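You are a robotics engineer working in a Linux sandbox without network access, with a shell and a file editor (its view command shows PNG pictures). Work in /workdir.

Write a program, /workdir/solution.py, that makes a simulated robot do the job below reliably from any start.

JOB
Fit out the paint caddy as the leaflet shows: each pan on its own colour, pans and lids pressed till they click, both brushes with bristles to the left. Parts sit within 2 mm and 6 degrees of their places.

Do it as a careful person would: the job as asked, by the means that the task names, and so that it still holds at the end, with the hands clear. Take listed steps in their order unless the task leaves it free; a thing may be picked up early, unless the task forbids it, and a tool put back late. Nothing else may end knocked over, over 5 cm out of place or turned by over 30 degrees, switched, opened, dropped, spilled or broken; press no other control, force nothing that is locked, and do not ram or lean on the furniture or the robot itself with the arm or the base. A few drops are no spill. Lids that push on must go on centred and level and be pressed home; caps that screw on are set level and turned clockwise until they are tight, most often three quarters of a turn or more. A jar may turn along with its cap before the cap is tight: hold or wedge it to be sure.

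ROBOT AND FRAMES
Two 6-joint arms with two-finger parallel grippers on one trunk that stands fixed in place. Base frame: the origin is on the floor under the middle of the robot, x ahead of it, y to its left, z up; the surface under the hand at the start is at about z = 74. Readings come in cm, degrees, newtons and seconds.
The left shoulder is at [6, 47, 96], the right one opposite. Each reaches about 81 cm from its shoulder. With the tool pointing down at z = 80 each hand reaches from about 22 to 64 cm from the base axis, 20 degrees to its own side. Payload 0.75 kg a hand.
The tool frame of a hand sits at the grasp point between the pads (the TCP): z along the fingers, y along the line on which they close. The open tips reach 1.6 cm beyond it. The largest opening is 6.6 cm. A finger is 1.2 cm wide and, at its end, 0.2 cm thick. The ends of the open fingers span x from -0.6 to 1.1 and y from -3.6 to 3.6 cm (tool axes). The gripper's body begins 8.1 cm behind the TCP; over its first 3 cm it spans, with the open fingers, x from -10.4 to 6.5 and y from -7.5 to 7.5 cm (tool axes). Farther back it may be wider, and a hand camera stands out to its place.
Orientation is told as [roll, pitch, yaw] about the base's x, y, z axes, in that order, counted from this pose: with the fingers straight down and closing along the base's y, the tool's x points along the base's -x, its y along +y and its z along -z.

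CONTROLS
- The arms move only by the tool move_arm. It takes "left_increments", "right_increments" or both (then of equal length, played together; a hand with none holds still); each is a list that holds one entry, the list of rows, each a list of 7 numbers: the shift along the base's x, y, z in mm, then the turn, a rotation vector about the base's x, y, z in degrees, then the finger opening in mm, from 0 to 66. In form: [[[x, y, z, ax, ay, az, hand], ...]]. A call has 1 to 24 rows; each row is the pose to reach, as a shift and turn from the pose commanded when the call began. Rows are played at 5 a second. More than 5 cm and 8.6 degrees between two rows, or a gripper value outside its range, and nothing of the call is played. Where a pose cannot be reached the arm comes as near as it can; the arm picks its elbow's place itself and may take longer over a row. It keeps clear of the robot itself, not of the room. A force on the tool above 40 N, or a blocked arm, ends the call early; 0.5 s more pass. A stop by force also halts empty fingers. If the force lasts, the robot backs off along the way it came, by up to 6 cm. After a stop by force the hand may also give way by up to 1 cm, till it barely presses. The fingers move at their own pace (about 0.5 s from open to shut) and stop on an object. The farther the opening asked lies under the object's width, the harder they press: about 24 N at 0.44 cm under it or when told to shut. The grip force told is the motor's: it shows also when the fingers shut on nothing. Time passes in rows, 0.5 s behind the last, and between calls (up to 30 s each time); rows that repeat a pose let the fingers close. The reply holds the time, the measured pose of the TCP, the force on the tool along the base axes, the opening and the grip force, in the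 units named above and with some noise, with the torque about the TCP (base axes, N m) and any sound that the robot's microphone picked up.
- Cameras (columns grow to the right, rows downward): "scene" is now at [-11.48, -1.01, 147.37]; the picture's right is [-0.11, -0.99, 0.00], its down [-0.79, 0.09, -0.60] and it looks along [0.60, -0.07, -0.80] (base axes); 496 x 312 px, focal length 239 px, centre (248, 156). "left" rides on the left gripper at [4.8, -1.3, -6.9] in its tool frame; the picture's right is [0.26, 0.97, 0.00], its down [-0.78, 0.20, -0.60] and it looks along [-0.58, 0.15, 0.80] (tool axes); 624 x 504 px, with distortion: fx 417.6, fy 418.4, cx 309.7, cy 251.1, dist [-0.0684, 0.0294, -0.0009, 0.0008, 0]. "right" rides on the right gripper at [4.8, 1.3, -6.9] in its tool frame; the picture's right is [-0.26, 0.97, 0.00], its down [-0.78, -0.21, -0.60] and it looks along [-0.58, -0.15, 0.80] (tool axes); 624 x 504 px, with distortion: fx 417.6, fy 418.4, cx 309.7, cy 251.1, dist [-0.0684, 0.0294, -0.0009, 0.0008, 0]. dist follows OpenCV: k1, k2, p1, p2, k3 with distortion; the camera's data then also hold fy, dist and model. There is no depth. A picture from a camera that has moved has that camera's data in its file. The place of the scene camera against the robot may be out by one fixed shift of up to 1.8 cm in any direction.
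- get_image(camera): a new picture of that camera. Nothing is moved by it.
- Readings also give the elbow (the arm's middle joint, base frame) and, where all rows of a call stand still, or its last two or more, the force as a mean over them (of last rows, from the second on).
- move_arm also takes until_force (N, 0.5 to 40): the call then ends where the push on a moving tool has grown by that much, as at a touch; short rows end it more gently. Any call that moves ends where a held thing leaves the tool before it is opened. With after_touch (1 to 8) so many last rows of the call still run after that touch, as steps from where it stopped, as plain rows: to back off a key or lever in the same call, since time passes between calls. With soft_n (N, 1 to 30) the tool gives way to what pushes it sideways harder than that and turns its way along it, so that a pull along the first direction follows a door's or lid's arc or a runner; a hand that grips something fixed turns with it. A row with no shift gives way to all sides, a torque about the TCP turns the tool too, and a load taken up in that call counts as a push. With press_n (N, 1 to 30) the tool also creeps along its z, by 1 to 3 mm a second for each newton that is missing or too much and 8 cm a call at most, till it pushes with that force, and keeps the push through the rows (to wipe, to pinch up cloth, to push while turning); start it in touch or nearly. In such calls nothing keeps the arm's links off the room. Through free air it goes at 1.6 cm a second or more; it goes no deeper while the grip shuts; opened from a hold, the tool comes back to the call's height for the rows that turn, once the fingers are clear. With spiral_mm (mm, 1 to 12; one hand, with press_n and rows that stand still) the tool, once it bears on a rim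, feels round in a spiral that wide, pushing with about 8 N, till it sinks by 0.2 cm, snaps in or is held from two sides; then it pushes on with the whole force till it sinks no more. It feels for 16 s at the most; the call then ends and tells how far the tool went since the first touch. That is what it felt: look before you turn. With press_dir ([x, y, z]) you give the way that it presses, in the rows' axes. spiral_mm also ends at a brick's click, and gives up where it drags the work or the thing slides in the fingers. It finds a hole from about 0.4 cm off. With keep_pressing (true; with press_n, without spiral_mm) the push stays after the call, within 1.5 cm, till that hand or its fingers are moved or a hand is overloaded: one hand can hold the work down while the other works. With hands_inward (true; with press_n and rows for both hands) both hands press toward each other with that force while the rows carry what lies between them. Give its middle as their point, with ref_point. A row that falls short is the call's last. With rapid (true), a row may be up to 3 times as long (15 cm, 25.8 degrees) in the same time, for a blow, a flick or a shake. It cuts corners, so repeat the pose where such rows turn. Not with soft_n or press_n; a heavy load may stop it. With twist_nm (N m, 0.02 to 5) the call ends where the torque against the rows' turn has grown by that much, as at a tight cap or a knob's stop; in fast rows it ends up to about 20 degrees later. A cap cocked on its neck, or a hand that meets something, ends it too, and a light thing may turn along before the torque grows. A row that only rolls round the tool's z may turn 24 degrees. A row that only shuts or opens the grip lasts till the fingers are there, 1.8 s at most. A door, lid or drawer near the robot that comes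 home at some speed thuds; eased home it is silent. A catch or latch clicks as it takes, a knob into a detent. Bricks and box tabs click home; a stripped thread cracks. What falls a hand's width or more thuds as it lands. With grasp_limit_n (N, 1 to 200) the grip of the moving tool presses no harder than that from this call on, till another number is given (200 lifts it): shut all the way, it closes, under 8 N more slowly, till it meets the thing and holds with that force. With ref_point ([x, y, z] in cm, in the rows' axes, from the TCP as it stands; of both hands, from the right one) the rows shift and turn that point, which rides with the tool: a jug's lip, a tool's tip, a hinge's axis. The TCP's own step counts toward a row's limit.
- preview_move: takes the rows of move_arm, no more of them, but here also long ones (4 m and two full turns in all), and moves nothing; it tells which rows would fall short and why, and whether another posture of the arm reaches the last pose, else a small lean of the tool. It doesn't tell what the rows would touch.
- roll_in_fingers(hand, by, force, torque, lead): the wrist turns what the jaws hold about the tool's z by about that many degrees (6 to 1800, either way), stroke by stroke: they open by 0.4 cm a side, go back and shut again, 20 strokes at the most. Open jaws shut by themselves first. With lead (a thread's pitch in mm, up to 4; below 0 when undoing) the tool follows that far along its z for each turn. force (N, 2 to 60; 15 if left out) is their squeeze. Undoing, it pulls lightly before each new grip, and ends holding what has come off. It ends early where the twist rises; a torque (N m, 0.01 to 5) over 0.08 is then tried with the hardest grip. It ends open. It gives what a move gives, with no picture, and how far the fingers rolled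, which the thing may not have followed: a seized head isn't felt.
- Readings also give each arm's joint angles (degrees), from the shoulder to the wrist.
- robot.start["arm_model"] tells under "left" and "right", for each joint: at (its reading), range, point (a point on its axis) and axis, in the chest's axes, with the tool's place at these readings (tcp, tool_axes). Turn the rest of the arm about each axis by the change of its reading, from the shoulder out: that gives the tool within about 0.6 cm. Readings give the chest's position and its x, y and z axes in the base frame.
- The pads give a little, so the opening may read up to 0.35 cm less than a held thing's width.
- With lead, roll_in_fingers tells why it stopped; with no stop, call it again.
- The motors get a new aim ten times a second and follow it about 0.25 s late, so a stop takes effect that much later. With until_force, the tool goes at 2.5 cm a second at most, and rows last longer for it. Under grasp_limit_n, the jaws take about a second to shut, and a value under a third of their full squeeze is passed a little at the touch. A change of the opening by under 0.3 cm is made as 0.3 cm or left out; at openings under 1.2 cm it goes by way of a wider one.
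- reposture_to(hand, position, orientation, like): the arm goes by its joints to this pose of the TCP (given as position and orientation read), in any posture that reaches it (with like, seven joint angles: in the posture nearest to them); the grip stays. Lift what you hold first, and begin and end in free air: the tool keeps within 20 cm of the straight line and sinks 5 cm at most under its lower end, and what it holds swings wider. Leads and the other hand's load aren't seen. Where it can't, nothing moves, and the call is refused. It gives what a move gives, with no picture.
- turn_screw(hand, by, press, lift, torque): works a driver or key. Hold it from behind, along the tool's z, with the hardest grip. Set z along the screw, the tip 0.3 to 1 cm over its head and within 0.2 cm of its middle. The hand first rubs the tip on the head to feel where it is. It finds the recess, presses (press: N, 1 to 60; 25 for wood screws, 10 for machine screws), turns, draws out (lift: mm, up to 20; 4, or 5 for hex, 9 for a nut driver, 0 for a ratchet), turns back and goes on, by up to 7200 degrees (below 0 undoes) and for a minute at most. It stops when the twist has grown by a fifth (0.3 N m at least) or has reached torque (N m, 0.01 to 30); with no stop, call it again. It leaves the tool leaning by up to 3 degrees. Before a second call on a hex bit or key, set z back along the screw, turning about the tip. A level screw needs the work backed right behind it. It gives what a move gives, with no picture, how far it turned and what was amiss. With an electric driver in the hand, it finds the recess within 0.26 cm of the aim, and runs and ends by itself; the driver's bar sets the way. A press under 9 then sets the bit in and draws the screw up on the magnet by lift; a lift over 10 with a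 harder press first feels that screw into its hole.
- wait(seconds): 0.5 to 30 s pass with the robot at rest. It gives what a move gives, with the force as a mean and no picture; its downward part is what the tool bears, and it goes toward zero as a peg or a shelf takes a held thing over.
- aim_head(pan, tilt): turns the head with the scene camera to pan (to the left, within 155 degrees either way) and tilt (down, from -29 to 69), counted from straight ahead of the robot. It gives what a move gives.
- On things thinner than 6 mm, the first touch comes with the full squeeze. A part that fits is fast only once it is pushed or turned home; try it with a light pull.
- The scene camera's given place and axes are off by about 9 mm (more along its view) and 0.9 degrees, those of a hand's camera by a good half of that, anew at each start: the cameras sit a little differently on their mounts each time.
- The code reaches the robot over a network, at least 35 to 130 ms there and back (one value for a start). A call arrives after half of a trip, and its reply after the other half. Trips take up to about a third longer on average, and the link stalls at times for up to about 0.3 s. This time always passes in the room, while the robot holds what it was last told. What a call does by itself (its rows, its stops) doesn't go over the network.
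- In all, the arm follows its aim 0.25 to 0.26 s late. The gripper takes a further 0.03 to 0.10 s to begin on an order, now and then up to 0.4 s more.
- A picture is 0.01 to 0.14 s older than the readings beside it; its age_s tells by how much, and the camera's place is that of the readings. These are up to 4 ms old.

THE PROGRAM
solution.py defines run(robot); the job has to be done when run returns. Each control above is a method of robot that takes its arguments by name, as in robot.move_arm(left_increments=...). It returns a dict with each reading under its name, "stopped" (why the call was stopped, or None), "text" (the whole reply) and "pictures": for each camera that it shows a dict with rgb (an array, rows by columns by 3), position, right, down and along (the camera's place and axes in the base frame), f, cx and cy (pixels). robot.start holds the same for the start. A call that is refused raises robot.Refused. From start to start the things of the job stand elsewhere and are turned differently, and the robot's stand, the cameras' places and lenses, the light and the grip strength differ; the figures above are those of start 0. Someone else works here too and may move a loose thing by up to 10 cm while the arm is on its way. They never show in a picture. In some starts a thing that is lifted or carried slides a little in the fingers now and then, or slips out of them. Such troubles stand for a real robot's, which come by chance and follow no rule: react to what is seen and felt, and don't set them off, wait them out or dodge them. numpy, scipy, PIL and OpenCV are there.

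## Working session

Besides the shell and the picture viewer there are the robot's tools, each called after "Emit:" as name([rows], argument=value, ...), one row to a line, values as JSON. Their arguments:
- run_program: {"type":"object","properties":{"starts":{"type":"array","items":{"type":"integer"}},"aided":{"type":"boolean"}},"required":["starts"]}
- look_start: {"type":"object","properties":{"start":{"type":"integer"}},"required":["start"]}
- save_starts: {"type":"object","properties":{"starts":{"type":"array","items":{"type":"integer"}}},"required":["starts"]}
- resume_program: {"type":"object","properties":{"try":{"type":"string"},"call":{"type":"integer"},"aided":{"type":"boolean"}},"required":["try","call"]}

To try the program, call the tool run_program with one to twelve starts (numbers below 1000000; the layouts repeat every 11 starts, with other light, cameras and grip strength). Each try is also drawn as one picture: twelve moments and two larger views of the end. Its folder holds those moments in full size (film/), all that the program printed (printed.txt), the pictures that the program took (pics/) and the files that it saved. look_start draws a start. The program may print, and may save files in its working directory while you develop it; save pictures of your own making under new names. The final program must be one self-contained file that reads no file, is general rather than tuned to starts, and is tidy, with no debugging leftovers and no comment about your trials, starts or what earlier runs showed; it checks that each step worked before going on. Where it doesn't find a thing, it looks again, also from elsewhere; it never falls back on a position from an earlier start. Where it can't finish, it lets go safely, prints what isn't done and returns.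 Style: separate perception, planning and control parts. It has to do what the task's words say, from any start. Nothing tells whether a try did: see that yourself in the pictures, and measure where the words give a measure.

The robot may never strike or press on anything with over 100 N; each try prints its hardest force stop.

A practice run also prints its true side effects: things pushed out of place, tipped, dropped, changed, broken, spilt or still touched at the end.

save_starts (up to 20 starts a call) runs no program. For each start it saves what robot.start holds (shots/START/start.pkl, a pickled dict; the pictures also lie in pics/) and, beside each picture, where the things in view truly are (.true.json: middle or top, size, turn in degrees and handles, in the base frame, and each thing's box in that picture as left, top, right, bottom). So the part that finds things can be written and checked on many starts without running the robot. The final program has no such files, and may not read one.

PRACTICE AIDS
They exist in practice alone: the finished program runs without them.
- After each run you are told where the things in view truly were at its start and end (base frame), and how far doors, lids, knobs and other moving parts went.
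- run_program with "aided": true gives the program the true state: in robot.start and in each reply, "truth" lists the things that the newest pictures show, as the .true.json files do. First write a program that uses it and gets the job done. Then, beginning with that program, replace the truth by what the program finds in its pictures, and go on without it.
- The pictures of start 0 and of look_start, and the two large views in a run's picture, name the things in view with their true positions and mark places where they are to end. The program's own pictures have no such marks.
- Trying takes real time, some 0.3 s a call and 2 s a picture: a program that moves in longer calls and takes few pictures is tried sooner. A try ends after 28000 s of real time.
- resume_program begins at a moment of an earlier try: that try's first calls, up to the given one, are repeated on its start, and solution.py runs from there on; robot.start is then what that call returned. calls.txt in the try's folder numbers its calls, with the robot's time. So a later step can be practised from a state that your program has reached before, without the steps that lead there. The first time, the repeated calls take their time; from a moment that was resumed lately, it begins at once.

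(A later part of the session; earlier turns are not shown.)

```bash
cd /workdir && ls && wc -l src/*.py dev/*.py && cat build.sh && cat solution.py
```

```text
build.sh
dev
pics
runs
shots
solution.py
src
start0
tmp
    97 src/a_head.py
   283 src/b_shapes.py
   206 src/c_view.py
    87 src/d_caddy.py
   213 src/e_parts.py
   247 src/f_arm.py
   102 src/g_views.py
   271 src/h_plan.py
   171 src/i_hand.py
   179 src/j_job.py
  1856 dev/core.py
    21 dev/dbg.py
    37 dev/det.py
    54 dev/harness.py
    11 dev/layouts.py
   100 dev/lib.py
    46 dev/plantest.py
    40 dev/rec.py
    49 dev/shapecal.py
    23 dev/vis.py
    25 dev/xp.py
  4118 total
#!/bin/bash
cd /workdir; cat src/[a-z]_*.py > dev/core.py
import sys; sys.path.insert(0,'/workdir/dev')
from harness import *
def run(robot):
    robot=Rec(robot); job=Job(robot); w=job.world
    try:
        job.prepare(); checkpoint(job,'home')
        for i,pl in enumerate(PLACES[:18]):
            h=job.hands[pl.side]; job.fetch(pl); h.place=pl; checkpoint(job,f'held{i}')
            h.put_in(pl); h.let_go(h.width+1.0); w.filled.append(pl); v=h.watch(); f=fit_placed(v,w.caddy,pl)
            log('PLACED',pl.kind,gap(np.eye(4),f.pose),f'{f.share:.2f}',[(t["foot_top_z"],t["tilt"]) for t in truths(pl.kind)]); checkpoint(job,f'done{i}')
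    except Exception: log(traceback.format_exc())
    finally: robot.save()
```

```bash
cd /workdir && cat src/a_head.py src/b_shapes.py
```

```text
"""Fits out the paint caddy as its leaflet shows.

Parts of this file: geometry, shapes of the things, perception, arm control, planning, the job.
Lengths are in cm and angles in degrees; poses are 4 x 4 matrices.
"""
import copy
from dataclasses import dataclass

import cv2
import numpy as np
from scipy.optimize import least_squares
from scipy.spatial.transform import Rotation

# ======================================================================================
# Geometry
# ======================================================================================

UP = np.array([0.0, 0.0, 1.0])
TOOL_DOWN = np.diag([-1.0, 1.0, -1.0])


def turn(vector):
    return Rotation.from_rotvec(vector, degrees=True).as_matrix()


def turn_of(matrix):
    return Rotation.from_matrix(matrix[:3, :3]).as_rotvec(degrees=True)


def pose(position=(0, 0, 0), rotation=None):
    out = np.eye(4)
    out[:3, 3] = position
    if rotation is not None:
        out[:3, :3] = rotation
    return out


def flat_pose(x, y, z, yaw):
    return pose((x, y, z), turn([0, 0, yaw]))


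def nudge(six):
    """The pose for a shift followed by a rotation vector."""
    return pose(six[:3], turn(six[3:]))


def inverse(t):
    return pose(-t[:3, :3].T @ t[:3, 3], t[:3, :3].T)


def carry(t, points):
    return np.asarray(points, float) @ t[:3, :3].T + t[:3, 3]


def shifted(t, shift):
    return pose(t[:3, 3] + shift, t[:3, :3])


def gap(start, goal):
    """Shift and rotation vector from one pose to another, in the axes both are given in."""
    return np.r_[goal[:3, 3] - start[:3, 3], turn_of(goal[:3, :3] @ start[:3, :3].T)]


def advanced(t, six):
    return pose(t[:3, 3] + six[:3], turn(six[3:]) @ t[:3, :3])


def hand_pose(position, yaw, lean=(0, 0, 0)):
    """The tool pointing down with its camera behind it as seen along the yaw, then turned by the lean."""
    return pose(position, turn(lean) @ turn([0, 0, yaw]) @ TOOL_DOWN)


def yaw_of(t):
    return np.degrees(np.arctan2(t[1, 0], t[0, 0]))


def tilt_of(t):
    return np.degrees(np.arccos(np.clip(t[2, 2], -1, 1)))


def wrapped(angle, period=360.0):
    return (angle + period / 2) % period - period / 2


def unit(v):
    return v / (np.linalg.norm(v, axis=-1, keepdims=True) + 1e-12)


def heading(angle):
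    angle = np.radians(angle)
    return np.stack([np.cos(angle), np.sin(angle), 0 * angle], -1)


def box_corners(low, high):
    return np.array([(x, y, z) for x in (low[0], high[0]) for y in (low[1], high[1]) for z in (low[2], high[2])])


# ======================================================================================
# Shapes of the things
# ======================================================================================

TABLE_Z = 74.0
BOARD = np.array([15.6, 9.25])          # half sizes; the caddy's frame lies in its top face
BOARD_THICK = 1.8
CADDY_Z = TABLE_Z + BOARD_THICK
RECESS = 0.5                            # depth of slots and wells
SLOT = np.array([1.04, 1.63])
LABEL = np.array([0.81, 1.39])
WELL_RADIUS = 2.04
PAN = np.array([1.0, 1.6])
PAN_HEIGHT = 1.5
PAINT = np.array([0.9, 1.5])
PAN_BAND = (0.53, 1.29)
COLOURS = ["white", "yellow", "orange", "red", "pink", "purple", "blue", "teal", "green", "gold", "brown", "black"]
SLOTS = {name: np.array([-13.3 + 2.9 * (i % 6), 5.95 if i < 6 else -0.05]) for i, name in enumerate(COLOURS)}
ROUND = {"dish": (2.0, 1.8, 1.71), "cup": (2.0, 3.6, 1.7), "lid": (2.33, 1.12, 0)}     # radius, height, bore
HANDLE = ([-7.2, -3.3, 0.6, 0.65, 2.45], [0.36, 0.55, 0.55, 0.39, 0.39])                # places and radii
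FERRULE = (2.45, 5.5)
RACK_Z = TABLE_Z + 2.0
CLIPS = [(-5.45, -4.65), (-5.45, -7.65)]
CLIP_TOP = 1.35
WELLS = {"dish": [(6.4, -1.75), (12.2, -1.75)], "cup": [(6.4, 5.75), (12.2, 5.75)]}
LID_DEPTH = 0.95
LEAFLET = (42.0, 29.7, 30.0)            # width, height, backward lean

# Colours as they show when the table top shows as "table".
PALETTE = dict(
    table=(170, 170, 170), wood=(112, 72, 52), wall=(62, 40, 30), floor=(150, 152, 160), rim=(190, 195, 210),
    white=(195, 200, 220), yellow=(198, 172, 24), orange=(188, 101, 34), red=(152, 32, 37), pink=(188, 111, 158),
    purple=(82, 46, 138), blue=(40, 64, 170), teal=(37, 125, 147), green=(58, 116, 60), gold=(148, 122, 56),
    brown=(86, 55, 46), black=(30, 31, 35), side=(140, 142, 152), shade=(150, 140, 125),
    dish=(200, 203, 220), cup=(110, 112, 120), lid=(42, 90, 165), brush=(145, 30, 36), steel=(150, 150, 155),
    bristle=(125, 78, 50), dull=(75, 66, 56))
SHADOW = np.array([0.68, 0.63, 0.54])   # what a full shadow leaves of red, green and blue
DARK_LEVEL = 15.0
BLOOM = 0.002                           # how far a pan's bright rim seems to spread, for each cm it is away


@dataclass(frozen=True, eq=False)
class Place:
    """Where a part belongs: its pose in the caddy's frame, how deep it goes in, and the arm that puts it there."""
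    kind: str
    pose: np.ndarray
    depth: float
    side: str

    @property
    def buried(self):
        return RECESS + 0.1 if self.pose[2, 3] < 0 else -1.0


PLACES = ([Place(colour, flat_pose(*SLOTS[colour], -RECESS, 0), RECESS, "left") for colour in COLOURS]
          + [Place(kind, flat_pose(*well, -RECESS, 180), RECESS, "right") for kind in WELLS for well in WELLS[kind]]
          + [Place("lid", flat_pose(*well, ROUND["cup"][1] - RECESS - LID_DEPTH, 180), LID_DEPTH, "right") for well in WELLS["cup"]]
          + [Place("brush", flat_pose(*clip, 0.8, 180), 1.1, "right") for clip in CLIPS])


def body_of(kind):
    """The lowest and the highest corner of the box round a part, in its own frame."""
    if kind == "brush":
        return np.array([(-7.5, -0.55, -0.55), (7.5, 0.55, 0.55)])
    half, height = ((ROUND[kind][0],) * 2, ROUND[kind][1]) if kind in ROUND else (PAN, PAN_HEIGHT)
    return np.array([(-half[0], -half[1], 0), (*half, height)])


def hull_of(kind):
    """Points that span a part's body."""
    if kind not in ROUND:
        return box_corners(*body_of(kind))
    ring = ROUND[kind][0] * heading(np.arange(12) * 30.0)
    return np.r_[ring, ring + ROUND[kind][1] * UP]


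def tone(colour):
    return np.log(np.asarray(PALETTE[colour] if isinstance(colour, str) else colour, np.float32) + DARK_LEVEL)


@dataclass
class Edges:
    """Points on a thing's edges, with the way along and across each and the step in tone across it (0: any step)."""
    points: np.ndarray
    along: np.ndarray
    across: np.ndarray
    step: np.ndarray

    def where(self, keep):
        return Edges(self.points[keep], self.along[keep], self.across[keep], self.step[keep])

    def moved(self, t):
        return Edges(carry(t, self.points), self.along @ t[:3, :3].T, self.across @ t[:3, :3].T, self.step)

    def response(self, steps):
        """How strongly steps in tone, a row of them for each point, show its edge; and how strongly they should."""
        size = np.linalg.norm(self.step, axis=1)
        return (np.where(size[:, None] > 0, np.einsum("ijk,ik->ij", steps, unit(self.step)), np.linalg.norm(steps, axis=2)),
                np.where(size > 0, np.minimum(size, 0.9), 0.35))

    def facing(self, eye):
        """How far the eye stands out to the outer side of each level edge, for each cm of its height."""
        sight = eye - self.points
        return (sight * self.across).sum(1) / np.maximum(sight[:, 2], 0.1)


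def joined(parts):
    return Edges(*(np.concatenate([getattr(p, name) for p in parts]) for name in ("points", "along", "across", "step")))


def make_edges(points, along, across, inner, outer):
    points = np.asarray(points, float)
    step = 0 if outer is None else tone(outer) - tone(inner)
    return Edges(points, *(np.broadcast_to(np.asarray(v, float), points.shape) for v in (along, across, step)))


def line_edges(start, end, across, inner, outer, spacing):
    start, end = np.array(start, float), np.array(end, float)
    count = max(2, int(np.linalg.norm(end - start) / spacing) + 1)
    return make_edges(np.linspace(start, end, count), unit(end - start), across, inner, outer)


def rectangle_edges(middle, half, z, inner, outer, spacing=0.3, corner=0.15):
    sides = []
    for out in np.array([(1, 0, 0), (-1, 0, 0), (0, 1, 0), (0, -1, 0)], float):
        centre = np.r_[middle, z] + out * np.r_[half, 0]
        run = np.cross(UP, out) * np.r_[half - corner, 0]
        sides.append(line_edges(centre - run, centre + run, out, inner, outer, spacing))
    return joined(sides)


def circle_edges(middle, radius, z, inner, outer, count=48):
    out = heading(np.arange(count) * 360.0 / count)
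    return make_edges(np.r_[middle, z] + radius * out, np.cross(UP, out), out, inner, outer)


def hidden_by_boxes(points, eye, boxes):
    """Which lines of sight from the points to the eye pass through one of the (low, high) boxes."""
    hidden = np.zeros(len(points), bool)
    sight = eye - points + 1e-9
    for low, high in boxes:
        a, b = (np.asarray(low) - points) / sight, (np.asarray(high) - points) / sight
        enter, leave = np.minimum(a, b).max(1), np.maximum(a, b).min(1)
        hidden |= (enter < leave) & (leave > 0) & (enter < 1)
    return hidden


def grid(middle, half, z, count):
    x, y = np.meshgrid(np.linspace(-half[0], half[0], count[0]), np.linspace(-half[1], half[1], count[1]))
    return np.c_[x.ravel() + middle[0], y.ravel() + middle[1], np.full(x.size, z)]


def pan_edges(colour, eye, ground):
    """The borders of a pan's paint, of its top and of the band round its sides."""
    top = rectangle_edges((0, 0), PAN, PAN_HEIGHT, "rim", ground, 0.2)
    parts = [top.where(top.facing(eye) < 0)]
    if colour == "white":
        brink = rectangle_edges((0, 0), PAN, PAN_HEIGHT, "rim", "side", 0.2)
        foot = rectangle_edges((0, 0), PAN, 0, "side", None if ground is None else "shade", 0.2)
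        return joined(parts + [brink.where(brink.facing(eye) >= 0), foot.where(foot.facing(eye) > 0.25)])
    parts = [rectangle_edges((0, 0), PAINT - BLOOM * (np.linalg.norm(eye) - 10), PAN_HEIGHT, colour, "rim", 0.2, 0.2)]
    for z, way in zip(PAN_BAND, (-1, 1)):
        ring = rectangle_edges((0, 0), PAN, z, colour, "rim", 0.25)
        ring = ring.where(ring.facing(eye) > 0.25)
        parts.append(Edges(ring.points, ring.along, ring.across * 0 + way * UP, ring.step))
    return joined(parts)


def round_edges(kind, eye, ground):
    """The outline of a cup, dish or lid, and the borders of an open rim."""
    radius, height, bore = ROUND[kind]
    ground = None if kind == "cup" else ground
    top = circle_edges((0, 0), radius, height, kind, ground)
    foot = circle_edges((0, 0), radius, 0, kind, ground if kind == "lid" else None)
    parts = [top.where(top.facing(eye) < 0), foot.where(foot.facing(eye) > 0.05)]
    if np.hypot(*eye[:2]) > radius + 0.25 * eye[2]:
        for way in (-1, 1):
            out = heading(np.degrees(np.arctan2(eye[1], eye[0]) + way * np.arccos(radius / np.hypot(*eye[:2]))))
            parts.append(line_edges(radius * out + 0.2 * UP, radius * out + (height - 0.2) * UP, out,
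                                    kind, ground if kind == "lid" else None, 0.4))
    if bore:
        shade = "side" if kind == "dish" else None
        brink, mouth = circle_edges((0, 0), radius, height, kind, shade), circle_edges((0, 0), bore, height, kind, shade)
        parts += [brink.where(brink.facing(eye) > 0.05), Edges(mouth.points, mouth.along, -mouth.across, mouth.step)]
    return joined(parts)


def brush_edges(eye):
    """The outline of a brush's handle and the ends of its ferrule; the bristles point along x."""
    xs = np.r_[np.arange(-7.0, 0.4, 0.25), np.arange(1.0, 2.3, 0.25)]
    radii = np.interp(xs, *HANDLE)
    toward = unit(eye * [0, 1, 1])
    side = np.cross(toward, (1, 0, 0))
    sine = radii / np.linalg.norm(eye[1:])
    parts = [make_edges(np.outer(xs, (1, 0, 0)) + radii[:, None] * (np.outer(sine, toward) + way * side),
                        (1, 0, 0), way * side, "brush", "dull") for way in (-1, 1)]
    angles = np.radians(np.linspace(-50, 50, 7))[:, None]
    out, around = np.cos(angles) * toward + np.sin(angles) * side, np.cos(angles) * side - np.sin(angles) * toward
    parts += [make_edges((FERRULE[0], 0, 0) + 0.4 * out, around, (1, 0, 0), "brush", "steel"),
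              make_edges((FERRULE[1], 0, 0) + 0.4 * out, around, (1, 0, 0), "steel", "bristle")]
    return joined(parts)


def part_shape(kind, ground="table", buried=-1.0):
    """The function that gives a part's edges, above the height to which it is buried, as seen from an eye.

    A part's frame lies in its underside, a brush's in its middle.
    """
    def shape(eye):
        edges = brush_edges(eye) if kind == "brush" else (round_edges if kind in ROUND else pan_edges)(kind, eye, ground)
        return edges.where(edges.points[:, 2] > buried)
    return shape


def caddy_edges(eye, seated=(), boxes=()):
    """The caddy's edges that show from the eye, with the pans that are seated and boxes round other things on it."""
    rim = rectangle_edges((0, 0), BOARD, 0, "wood", "table", 0.5, 0.3)
    foot = rectangle_edges((0, 0), BOARD, -BOARD_THICK, "wall", "table", 0.7, 0.3)
    parts = [rim.where(rim.facing(eye) < -0.03), foot.where(foot.facing(eye) > 0.2)]
    for colour, middle in SLOTS.items():
        if colour in seated:
            continue
        floor = [rectangle_edges(middle, SLOT, -RECESS, "floor", "wall")]
        if colour != "white":
            floor.append(rectangle_edges(middle, LABEL, -RECESS, colour, "floor", corner=0.3))
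        floor = joined(floor)
        passing = floor.points + (eye - floor.points) * RECESS / (eye[2] + RECESS)
        parts.append(floor.where((np.abs(passing[:, :2] - middle) - SLOT).max(1) < -0.08))
        near = rectangle_edges(middle, SLOT, 0, "floor", "wood")
        far = rectangle_edges(middle, SLOT, 0, "wall", "wood")
        over_label = rectangle_edges(middle, SLOT, 0, colour, "wood", corner=0.6)
        slant = near.facing(eye) * RECESS
        parts += [near.where((slant > 0.01) & (slant < 0.14)), far.where(slant < -0.15)]
        if colour not in ("brown", "orange"):
            parts.append(over_label.where(over_label.facing(eye) * RECESS > 0.3))
    for middle in WELLS["dish"] + WELLS["cup"]:
        lip = circle_edges(middle, WELL_RADIUS, 0, "wall", "wood")
        bottom = circle_edges(middle, WELL_RADIUS, -RECESS, "wood", "wall")
        parts += [lip.where(lip.facing(eye) < -0.25), bottom.where(bottom.facing(eye) < -0.25)]
    pans = {colour: (np.r_[SLOTS[colour] - PAN - 0.08, 0], np.r_[SLOTS[colour] + PAN + 0.08, PAN_HEIGHT - RECESS + 0.05])
            for colour in seated}
    edges = joined(parts)
    parts = [edges.where(~hidden_by_boxes(edges.points, eye, list(pans.values()) + list(boxes)))]
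    for colour in seated:
        if colour != "white":
            top = rectangle_edges(SLOTS[colour], PAINT, PAN_HEIGHT - RECESS, colour, "rim")
            parts.append(top.where(~hidden_by_boxes(top.points, eye, boxes)))
    return joined(parts)


def caddy_patches(seated=()):
    """Points inside the caddy's coloured areas and round it, and their tones."""
    patches = [(grid(SLOTS[c], LABEL * 0.6, PAN_HEIGHT - RECESS if c in seated else -RECESS, (3, 4)), c) for c in COLOURS]
    patches += [(grid((-6, y), (8.5, 0), 0, (20, 1)), "wood") for y in (2.95, -3.0)]
    patches += [(grid((9.3, 0), (5.5, 8), 0, (6, 8)), "wood"),
                (rectangle_edges((0, 0), BOARD - 0.5, 0, "wood", "wood", 1.0).points, "wood"),
                (rectangle_edges((0, 0), BOARD + 1.0, -BOARD_THICK / 2, "wood", "wood", 1.0).points, "table")]
    return coloured(patches)


def coloured(patches):
    return (np.concatenate([points for points, _ in patches]),
            np.concatenate([np.tile(tone(colour), (len(points), 1)) for points, colour in patches]))


def finger_hulls(opening):
    """Convex bodies, in the tool's frame, that hold the fingers."""
    blade = [(x, y, 1.6) for x in (-0.1, 0.9) for y in (0, 0.2)] + \
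            [(x, y, -4.6) for x in (-1.35, 2.45) for y in (0, 1.75)]
    root = box_corners((-1.35, 0.05, -6.0), (2.75, 2.0, -4.6))
    return [(np.array(body) + (0, opening / 2, 0)) * (1, side, 1) for side in (-1, 1) for body in (blade, root)]


def hand_points(opening):
    """Points all over the fingers and the front of the gripper's body, in the tool's frame."""
    points = [grid((-1.95, 0), (8.45, 7.5), z, (9, 8)) for z in (-8.1, -11.1)] + [grid((4.8, 0), (1.7, 3.0), -6.0, (2, 4))]
    for z in (1.6, 1.0, 0.3, -0.5, -1.5, -2.5, -3.5, -4.6, -6.0):
        back, front, thick = (np.interp(z, (-4.6, 1.6), ends) for ends in ((-1.35, -0.15), (2.45, 0.9), (1.75, 0.2)))
        points += [grid(((back + front) / 2, side * (opening + thick) / 2), ((front - back) / 2, thick / 2), z, (3, 2))
                   for side in (-1, 1)]
    return np.concatenate(points)
```

```bash
cd /workdir && cat src/i_hand.py
```

```text
# ======================================================================================
# Control: what a hand does with the things
# ======================================================================================

PINCH_WIDTH = 3.72
PINCH_OPENING = 5.6
PRYING = 0.038                          # how far each degree that the caddy lags the hand's turn opens the fingers
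INSET = 0.25                            # how far inside its recess a part's low side comes down
TILT = np.array([5.0, 3.5])
LIGHT_PUSH = 2.0
FIRM_PUSHES = (9.0, 12.0, 15.0, 18.0, 21.0)
CORNERS = [(1, 1), (-1, -1), (1, -1), (-1, 1)]


class Hand:
    """One arm at work. While it holds a part, kind tells which, and held is its pose in the tool's frame."""

    def __init__(self, arm, world):
        self.arm, self.world = arm, world
        self.kind = self.held = self.width = None

    def travel(self, goal, opening=None):
        points = hand_points(self.arm.opening if opening is None else opening)
        if self.kind:
            points = np.r_[points, carry(self.held, hull_of(self.kind))]
        self.arm.move(*route(self.arm, self.world, goal, points), opening=opening)

    def take(self, grip, kind):
        """Goes down from the hover pose and grips the part."""
        arm = self.arm
        arm.move(grip.backed(4), grip.backed(body_of(kind)[1, 2] + 0.3), stride=2.5, opening=grip.opening)
        arm.move(grip.tool, stride=0.8)
        arm.settle(grip.tool, 0.15)
        offset = (inverse(arm.pose) @ grip.tool)[:3, 3] * (1, 0, 1)
        arm.set_opening(max(grip.width - 1.0, 0))
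        if not -0.35 < arm.width - grip.width < 0.35 + grip.skew / 30:
            self.let_go(grip.opening)
            raise Trouble(f"the fingers did not close on the {kind}")
        self.kind, self.held, self.width = kind, shifted(grip.held, offset), arm.width

    def let_go(self, opening):
        """Opens the fingers and draws them straight back."""
        self.kind = None
        self.arm.set_opening(opening)
        tool = self.arm.pose
        self.arm.move(tool @ pose((0, 0, -2.5)), tool @ pose((0, 0, -HOVER)), stride=2.5)

    def set_down(self, tool, opening):
        """Sets the part on the table with the tool at about this pose. Gives the part."""
        sunk = shifted(tool, (TABLE_Z - 0.1 - (tool @ self.held)[2, 3]) * UP)
        self.travel(shifted(sunk, UP))
        self.arm.move(sunk, stride=0.4)
        standing = self.arm.pose @ self.held
        part = Part(self.kind, flat_pose(*standing[:2, 3], TABLE_Z, yaw_of(standing)), distance=SIGHT_RANGE)
        self.let_go(opening)
        return part

    def sight(self):
        """Looks again for the caddy, which may have moved far."""
        view = self.arm.look()
        fit = sight_caddy(view, self.world.caddy) or sight_caddy(view, search_caddy(view)[0])
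        if fit is None:
            raise Trouble("the caddy does not show")
        self.world.caddy = levelled(fit.pose)

    def drag(self, pinch):
        """Pinches the caddy between two slots and draws it as far toward home as the arm can."""
        arm, world = self.arm, self.world
        grip = world.caddy @ pinch
        arm.move(shifted(grip, 1.2 * UP), stride=2.5, opening=PINCH_OPENING)
        arm.settle(shifted(grip, 1.2 * UP), 0.25)
        arm.move(shifted(grip, -0.2 * UP), stride=0.5)
        arm.set_opening(PINCH_WIDTH - 1.0)
        square, width = inverse(world.caddy) @ arm.pose, arm.width
        pinch, tips = square, carry(square, TIP)
        try:
            if abs(width - PINCH_WIDTH) > 0.4:
                raise Trouble("the fingers did not close on the caddy")
            for _ in range(4):
                way = [world.caddy] + caddy_way(world.caddy)
                path = drag_path(arm, world, pinch, way)
                if len(path) < 3 or is_home(world.caddy, 0.6) or not width - 0.2 < arm.width < PINCH_OPENING - 0.5:
                    break
                loads = drag_loads(way, len(path))
                arm.follow(path + path[-1:], None, np.r_[loads, loads[-1:]], inverse(pinch)[:3, 3])
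                lag = np.sign(loads[:, 5].sum()) * max(arm.width - width, 0) / PRYING
                pinch = pose(tips, turn([0, 0, lag])) @ pose(-tips) @ square
                world.caddy = levelled(arm.pose @ inverse(pinch))
            arm.follow([arm.angles] * 2)
        finally:
            self.let_go(PINCH_OPENING)

    def watch(self, buried=-1.0):
        """Takes a picture and brings the poses of the caddy and of the held part up to date."""
        view = self.arm.look()
        if self.kind:
            self.part_fit = fit = fit_held(view, self.kind, self.held, buried)
            if fit.share > 0.45:
                self.held = fit.pose
            view.blank(carry(view.tool @ self.held, hull_of(self.kind)))
        self.caddy_fit = fit = track_caddy(view, self.world.caddy, self.world.filled, self.world.boxes())
        if fit.share < 0.45 or fit.count < 30:
            raise Trouble("the caddy is not where it was")
        self.world.caddy = fit.pose
        return view

    def mouth(self, place):
        """The held part's pose just as it enters its place."""
        return self.world.caddy @ place.pose @ pose(place.depth * UP)

    def tilted(self, place, corner, inset, height, share=1.0):
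        """The tool's pose with the part tipped toward a corner, that corner lying inset and at a height over the mouth."""
        low = np.r_[corner * body_of(self.kind)[1, :2], 0]
        tilt = turn(share * np.array([-TILT[1] * corner[1], TILT[0] * corner[0], 0]))
        return self.mouth(place) @ pose(low + np.r_[-inset * corner, height], tilt) @ pose(-low) @ inverse(self.held)

    def sunk(self, place):
        """How deep the highest point of the held part's underside lies in its place."""
        underside = hull_of(self.kind)
        underside = underside[underside[:, 2] == 0]
        return -carry(inverse(self.mouth(place)) @ self.arm.pose @ self.held, underside)[:, 2].max()

    def slide_in(self, place, corner):
        """Sets the tipped part's low corner into the recess and slides it against the wall, so that the rest drops in."""
        arm, point = self.arm, self.held[:3, 3]
        arm.move(self.tilted(place, corner, INSET, 0.5), stride=0.5)
        for _ in range(3):
            goal = self.tilted(place, corner, INSET, 0.35)
            if np.linalg.norm((carry(goal, point) - carry(arm.pose, point))[:2]) > 0.08:
                arm.glide([goal] * 2, point)
        steps = [(INSET, 0.1, 0), (INSET, -0.15, 0.5), (INSET, -0.15, 1)]
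        steps += [(inset, -0.2, 1) for inset in np.linspace(INSET, -0.25, 7)[1:]]
        steps += [(-0.25, -0.3, 1), (-0.1, -0.4, 1.5), (0, -0.4, 2), (0, -0.4, 1)]
        arm.glide([self.tilted(place, corner, inset, height) for inset, height, _ in steps], point,
                  [LIGHT_PUSH * share for _, _, share in steps])

    def press(self, place, push):
        """Sets the part level in its place, pushes it down and eases off. Tells whether it clicked."""
        arm = self.arm
        goal = arm.chain.solve(self.world.caddy @ place.pose @ inverse(self.held), arm.angles)
        pushes = np.r_[LIGHT_PUSH, np.arange(LIGHT_PUSH, push, 3.0), [push] * 3, push / 2, 1, 1]
        path = [arm.angles + (goal - arm.angles) * min(1.0, (row + 1) / 3) for row in range(len(pushes))]
        arm.sounds = ""
        arm.follow(path, None, downward(pushes), self.held[:3, 3])
        return "snap" in arm.sounds or "click" in arm.sounds

    def enter(self, place, corner):
        """Tries to bring the part, which hovers over its place, into it. Tells whether it sank."""
        self.watch()
        self.slide_in(place, corner)
        self.watch(place.buried)
        return self.sunk(place) > 0.08

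    def put_in(self, place):
        """Puts the held part into its place and, if it is one that clicks, presses it till it does."""
        corners = np.array({"brush": [(0, 0)], "lid": [(1, 0), (-1, 0)], "cup": [(1, 0), (-1, 0)], "dish": [(1, 0), (-1, 0)]}.get(self.kind, CORNERS), float)
        self.travel(self.tilted(place, corners[0], INSET, 1.3))
        for attempt in range(8):
            if self.enter(place, corners[attempt % len(corners)]):
                if self.kind in WELLS:
                    return self.press(place, 4.0)
                if any(self.press(place, push) for push in FIRM_PUSHES):
                    return
            self.arm.move(shifted(self.arm.pose, (self.sunk(place) + 1.3) * UP), stride=0.6)
        raise Trouble(f"the {self.kind} does not go into its place")


def levelled(caddy):
    return flat_pose(*caddy[:2, 3], CADDY_Z, yaw_of(caddy))
```

```bash
cd /workdir && cat src/c_view.py src/d_caddy.py
```

```text
# ======================================================================================
# Perception: pictures, and fitting a shape to one
# ======================================================================================

def table_colour(rgb):
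    """The colour of the lit table top in a picture that shows much of it."""
    pixels = cv2.resize(rgb, None, fx=0.25, fy=0.25, interpolation=cv2.INTER_AREA).reshape(-1, 3).astype(float)
    red, green, blue = pixels.T + 1
    pale = pixels[(red / green < 1.4) & (green / blue < 1.55) & (green / blue > 1.0) & (green > 60)]
    if len(pale) < 200:
        return None
    low, high = np.percentile(pale[:, 1], [45, 85])
    return np.median(pale[(pale[:, 1] >= low) & (pale[:, 1] <= high)], axis=0)


def chroma(tones):
    return tones - tones.mean(-1, keepdims=True)


def camera_pose(picture):
    axes = np.array([picture["right"], picture["down"], picture["along"]], float).T
    return pose(picture["position"], Rotation.from_matrix(axes).as_matrix())


class View:
    """One picture, with its colours evened out by the table's, and the camera's lens and pose."""

    def __init__(self, picture, white):
        self.rgb = picture["rgb"].astype(np.float32) * (np.float32(PALETTE["table"]) / np.float32(white))
        self.smooth = cv2.GaussianBlur(self.rgb, (0, 0), 0.8)
        self.pose = camera_pose(picture)
        self.focal = np.array([picture["f"], picture.get("fy", picture["f"])], float)
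        self.centre = np.array([picture["cx"], picture["cy"]], float) - 0.5
        self.dist = np.array(picture.get("dist", np.zeros(5)), float)
        self.clear = np.zeros(self.rgb.shape[:2], np.uint8)
        self.clear[3:-3, 3:-3] = 1

    @property
    def eye(self):
        return self.pose[:3, 3]

    def seen_from(self, camera):
        other = copy.copy(self)
        other.pose = camera
        return other

    def unmasked(self):
        other = copy.copy(self)
        other.clear = np.pad(np.ones_like(self.clear[6:, 6:]), 3)
        return other

    def project(self, points):
        local = (np.asarray(points, float) - self.eye) @ self.pose[:3, :3]
        depth = np.maximum(local[..., 2], 0.05)
        x, y = local[..., 0] / depth, local[..., 1] / depth
        r2 = np.minimum(x * x + y * y, 1.5)
        k1, k2, p1, p2, k3 = self.dist
        gain = 1 + r2 * (k1 + r2 * (k2 + r2 * k3))
        x0, y0 = np.clip(x, -1.2, 1.2), np.clip(y, -1.2, 1.2)
        bent = np.stack([x * gain + 2 * p1 * x0 * y0 + p2 * (r2 + 2 * x0 * x0),
                         y * gain + p1 * (r2 + 2 * y0 * y0) + 2 * p2 * x0 * y0], -1)
        return bent * self.focal + self.centre

    def rays(self, pixels):
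        lens = np.array([[self.focal[0], 0, self.centre[0]], [0, self.focal[1], self.centre[1]], [0, 0, 1]])
        flat = cv2.undistortPoints(np.asarray(pixels, float).reshape(-1, 1, 2), lens, self.dist).reshape(-1, 2)
        return unit(np.c_[flat, np.ones(len(flat))] @ self.pose[:3, :3].T)

    def on_level(self, pixels, z):
        rays = self.rays(pixels)
        return self.eye + rays * ((z - self.eye[2]) / np.minimum(rays[:, 2], -1e-3))[:, None]

    def blank(self, corners, margin=7):
        """Leaves out the part of the picture that a convex body covers."""
        corners = np.asarray(corners, float)
        share = np.linspace(0, 1, 6)[:, None, None, None]
        points = (corners[None, :, None] * share + corners[None, None] * (1 - share)).reshape(-1, 3)
        points = points[(points - self.eye) @ self.pose[:3, 2] > 0.4]
        if len(points) > 2:
            hull = cv2.convexHull(self.project(points).round().astype(np.int32))
            cv2.fillConvexPoly(self.clear, hull, 0)
            cv2.polylines(self.clear, [hull], True, 0, 2 * margin + 1)

    def sample(self, image, pixels, how=cv2.INTER_LINEAR):
        pixels = np.asarray(pixels, np.float32)
        table = pixels.reshape(-1, pixels.shape[-2], 2)
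        values = cv2.remap(image, table[..., 0], table[..., 1], how, borderMode=cv2.BORDER_CONSTANT)
        return values.reshape(pixels.shape[:-1] + image.shape[2:])

    def shows(self, pixels):
        return self.sample(self.clear, pixels, cv2.INTER_NEAREST) > 0


@dataclass
class Fit:
    """A thing's pose in one picture, the share and number of its edge points that agree, and the pose's covariance."""
    pose: np.ndarray
    share: float = 0.0
    count: int = 0
    covariance: np.ndarray = None


def edge_lines(view, edges):
    """Where the edge points fall in the picture, and the way across the edge there."""
    pixels = view.project(edges.points)
    along = unit(view.project(edges.points + 0.01 * edges.along) - pixels)
    normal = np.c_[along[:, 1], -along[:, 0]]
    outward = view.project(edges.points + 0.01 * edges.across) - pixels
    return pixels, normal * np.sign((normal * outward).sum(1) + 1e-12)[:, None]


def find_edges(view, edges, pixels, normal, reach):
    """Looks across each edge for its step in tone. Gives how far off it lies, and whether there is one."""
    offsets = np.arange(-reach - 2, reach + 2.1, 0.5)
    profile = view.sample(view.smooth, pixels[:, None] + offsets[None, :, None] * normal[:, None]) + DARK_LEVEL
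    level = profile.mean(1, keepdims=True)
    level = 0.5 * (level + level.mean(2, keepdims=True))
    steps, offsets = (profile[:, 5:] - profile[:, :-5]) / level, (offsets[5:] + offsets[:-5]) / 2
    rise, size = edges.response(steps)
    inner = rise[:, 1:-1]
    peaks = np.where((inner >= rise[:, :-2]) & (inner >= rise[:, 2:]), inner, 0)
    merit = np.minimum(peaks, 0.7 * size[:, None]) * (1 - 0.45 * (offsets[1:-1] / (reach + 1)) ** 2) + 0.05 * peaks
    row, best = np.arange(len(pixels)), merit.argmax(1) + 1
    before, top, after = rise[row, best - 1], rise[row, best], rise[row, best + 1]
    offset = offsets[best] + 0.25 * np.clip((before - after) / np.minimum(before - 2 * top + after, -1e-6), -1, 1)
    return offset, peaks[row, best - 1] > np.maximum(0.2 * size, 0.04)


def fit_edges(view, shape, start, prior, reaches=(8, 6, 4, 3, 2), anchor=None):
    """Moves a shape, from the start pose on, till its edges lie on the picture's.

    shape(eye) gives the edges that show from a point in the thing's own frame. The prior tells how far
    (cm along and degrees about the base's axes) the pose may lie from the anchor, or else from the start.
    """
    anchor = start if anchor is None else anchor
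    current, weight = start, np.diag(1 / np.asarray(prior, float) ** 2)
    fit = Fit(start)
    for reach in reaches:
        own = shape(carry(inverse(current), view.eye))
        if len(own.points):
            own = own.where(view.shows(view.project(carry(current, own.points))))
        if len(own.points) < 8:
            return Fit(start)
        pixels, normal = edge_lines(view, own.moved(current))
        offset, found = find_edges(view, own, pixels, normal, reach)
        target = pixels + offset[:, None] * normal
        for _ in range(4):
            points = carry(current, own.points)
            pixels = view.project(points)
            miss = ((target - pixels) * normal).sum(1)
            slope = np.stack([((view.project(points + 0.01 * axis) - pixels) * normal).sum(1) * 100 for axis in np.eye(3)], 1)
            jacobian = np.c_[slope, np.cross(points - current[:3, 3], slope) * np.pi / 180]
            trust = found / (1 + (miss / (0.25 * reach)) ** 2) ** 2
            information = (jacobian.T * trust) @ jacobian + weight
            current = advanced(current, np.linalg.solve(
                information, (jacobian.T * trust) @ miss + weight @ gap(current, anchor)))
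        agree = found & (np.abs(miss) < 1.2)
        fit = Fit(current, agree.mean(), int(agree.sum()), np.linalg.inv(information))
    return fit


def best_fit(view, shape, starts, prior, reaches, anchor=None, enough=0.92):
    best = Fit(starts[0])
    for start in starts:
        if best.share < enough:
            best = max(best, fit_edges(view, shape, start, prior, reaches, anchor), key=lambda fit: fit.share)
    return best


def likeness(seen, wanted):
    """From 1 where the tones seen suit the one wanted, in light or shade, down to -0.6."""
    darker = (seen - wanted).mean(-1)
    off = np.linalg.norm(chroma(seen - wanted), axis=-1) + 0.4 * np.maximum(np.abs(darker + 0.25) - 0.5, 0)
    return np.clip(1 - off / (0.2 + 0.25 * np.linalg.norm(chroma(wanted))), -0.6, 1)


def match_patches(view, patches, start, span, spins=(0,), scales=(1,), stride=3):
    """The pose, within span pixels of the start, at which a thing's coloured patches suit the picture best."""
    points, wanted = patches
    small = cv2.resize(view.rgb, None, fx=1 / stride, fy=1 / stride, interpolation=cv2.INTER_AREA)
    clear = cv2.resize(view.clear, small.shape[1::-1], interpolation=cv2.INTER_NEAREST) > 0
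    seen = np.log(small + DARK_LEVEL)
    kinds, which = np.unique(wanted, axis=0, return_inverse=True)
    steps = int(np.ceil(span / stride))
    gains = np.zeros((len(kinds), seen.shape[0] + 4 * steps + 2, seen.shape[1] + 4 * steps + 2), np.float32)
    pad = 2 * steps + 1
    for k, kind in enumerate(kinds):
        gains[k, pad:-pad, pad:-pad] = likeness(seen, kind) * clear
    best = (-np.inf, start)
    for spin in spins:
        for scale in scales:
            trial = pose(view.eye + (start[:3, 3] - view.eye) * scale, turn([0, 0, spin]) @ start[:3, :3])
            cells = ((view.project(carry(trial, points)) + 0.5) / stride).astype(int) + pad
            inside = ((cells >= steps) & (cells < np.array(gains.shape[:0:-1]) - steps)).all(1)
            score = np.zeros((2 * steps + 1, 2 * steps + 1), np.float32)
            for (x, y), k in zip(cells[inside], which.ravel()[inside]):
                score += gains[k, y - steps:y + steps + 1, x - steps:x + steps + 1]
            if inside.any() and score.max() > best[0]:
                shift = (np.array(np.unravel_index(score.argmax(), score.shape))[::-1] - steps) * stride
                middle = view.project(carry(trial, points[inside]).mean(0))
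                old, new = view.rays([middle, middle + shift])
                swing = turn(np.degrees(np.cross(old, new)))
                best = (score.max(), pose(view.eye + swing @ (trial[:3, 3] - view.eye), swing @ trial[:3, :3]))
    return best[1], best[0]


# ======================================================================================
# Perception: the caddy, and calibrating the arms by it
# ======================================================================================

def search_caddy(view, cell=0.5):
    """Likely poses of the caddy anywhere on the table, the best first."""
    xs, ys = np.arange(0, 100, cell), np.arange(-70, 70, cell)
    pixels = view.project(np.stack(np.broadcast_arrays(xs[:, None], ys[None], CADDY_Z), -1))
    seen, clear = np.log(view.sample(view.rgb, pixels) + DARK_LEVEL), view.shows(pixels)
    points, wanted = caddy_patches()
    kinds, which = np.unique(wanted, axis=0, return_inverse=True)
    gains = [(likeness(seen, kind) * clear).astype(np.float32) for kind in kinds]
    pad, found = int(21 / cell), []
    for yaw in range(0, 360, 4):
        cells = (carry(flat_pose(0, 0, 0, yaw), points)[:, :2] / cell).round().astype(int) + pad
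        score = sum(gains[k][i:i + len(xs) - 2 * pad, j:j + len(ys) - 2 * pad] for (i, j), k in zip(cells, which.ravel()))
        i, j = np.unravel_index(score.argmax(), score.shape)
        found.append((score[i, j], flat_pose(xs[i + pad], ys[j + pad], CADDY_Z, yaw)))
    poses = []
    for _, caddy in sorted(found, key=lambda item: -item[0]):
        if all(abs(wrapped(yaw_of(caddy) - yaw_of(other))) > 30 for other in poses):
            poses.append(caddy)
    return poses[:2]


def find_leaflet(view):
    """The pose of the leaflet's foot, with x pointing behind it, if the view shows its white sheet."""
    red, _, blue = np.moveaxis(np.log(view.smooth + DARK_LEVEL) - tone("table"), -1, 0)
    white = cv2.morphologyEx(((blue - red > 0.04) & (blue > 0.05)).astype(np.uint8), cv2.MORPH_CLOSE, np.ones((3, 3)))
    count, labels, boxes, _ = cv2.connectedComponentsWithStats(white)
    if count < 2:
        return None
    pixels = np.argwhere(labels == 1 + boxes[1:, 4].argmax())[:, ::-1]
    left, right = view.on_level([pixels[(pixels @ way).argmax()] for way in ((-1, 1), (1, 1))], TABLE_Z)
    if abs(np.linalg.norm(left - right) - LEAFLET[0]) > 8:
        return None
    return flat_pose(*(left + right) / 2, np.degrees(np.arctan2(right[0] - left[0], left[1] - right[1])))


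def sight_caddy(view, guess):
    """Fits the empty caddy to a picture from a camera whose pose is known only roughly."""
    start, _ = match_patches(view, caddy_patches(), guess, 80, (-8, -4, 0, 4, 8), (0.92, 1, 1.08))
    fit = fit_edges(view, caddy_edges, start, [2, 2, 2, 5, 5, 5], (12, 9, 7, 5, 4, 3, 2))
    return fit if fit.share > 0.62 and fit.count > 150 else None


def track_caddy(view, caddy, filled, boxes):
    """Fits the caddy, with its filled places and the boxes round their parts, where it has moved but little."""
    seated = [place.kind for place in filled if place.kind in COLOURS]
    others = [box for place, box in zip(filled, boxes) if place.kind not in COLOURS]
    starts = [caddy] + [shifted(caddy, step * way) for step in (0.3, 0.7) for way in heading(np.arange(6) * 60.0 + 100 * step)]
    return best_fit(view, lambda eye: caddy_edges(eye, seated, others), starts, [0.6, 0.6, 0.3, 0.7, 0.7, 2],
                    (12, 8, 5, 4, 3, 2), caddy, enough=0.75)


def calibrate(arms, sights, caddy):
    """Sets each arm's joint offsets and camera mount so that all (arm, view, fit) sights agree. Gives the caddy's pose."""
    prepared = []
    for arm, view, fit in sights:
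        lever = np.eye(6)
        lever[:3, 3:] = np.cross(np.eye(3), fit.pose[:3, 3] - view.eye).T * np.pi / 180
        spread = 4 * fit.covariance + lever @ np.diag([0.03] * 3 + [0.06] * 3) ** 2 @ lever.T
        prepared.append((arms.index(arm), view.read_angles, inverse(view.pose) @ fit.pose,
                         np.linalg.inv(np.linalg.cholesky(spread))))
    prior = np.array(([2.5] * 6 + [0.7] * 3 + [0.7] * 3 + [0.2, 0.2, 0.2]) * len(arms) + [5, 5, 10])

    def parts(values):
        own = values[:-3].reshape(len(arms), 15)
        mounts = [arm.read_mount @ nudge(v[6:12]) for arm, v in zip(arms, own)]
        places = [flat_pose(*(caddy[:2, 3] + v[:2]), CADDY_Z, yaw_of(caddy) + v[2]) for v in own[:, 12:] + values[-3:]]
        return own[:, :6], mounts, places

    def misses(values):
        offsets, mounts, places = parts(values)
        rows = [weight @ gap(places[k], arms[k].chain.forward(angles + offsets[k]) @ mounts[k] @ seen)
                for k, angles, seen, weight in prepared]
        return np.r_[np.ravel(rows), values / prior]

    solution = least_squares(misses, np.zeros(len(prior)), x_scale=prior, max_nfev=15)
    solution = least_squares(misses, solution.x, x_scale=prior, loss="cauchy", f_scale=2.5, max_nfev=15)
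    offsets, mounts, places = parts(solution.x)
    for arm, offset, mount in zip(arms, offsets, mounts):
        arm.offsets, arm.mount = offset, mount
    doubts = np.sqrt(np.diag(np.linalg.inv(solution.jac.T @ solution.jac)))[:-3].reshape(len(arms), 15)
    return places[0], doubts[:, 6:9].max(1)
```

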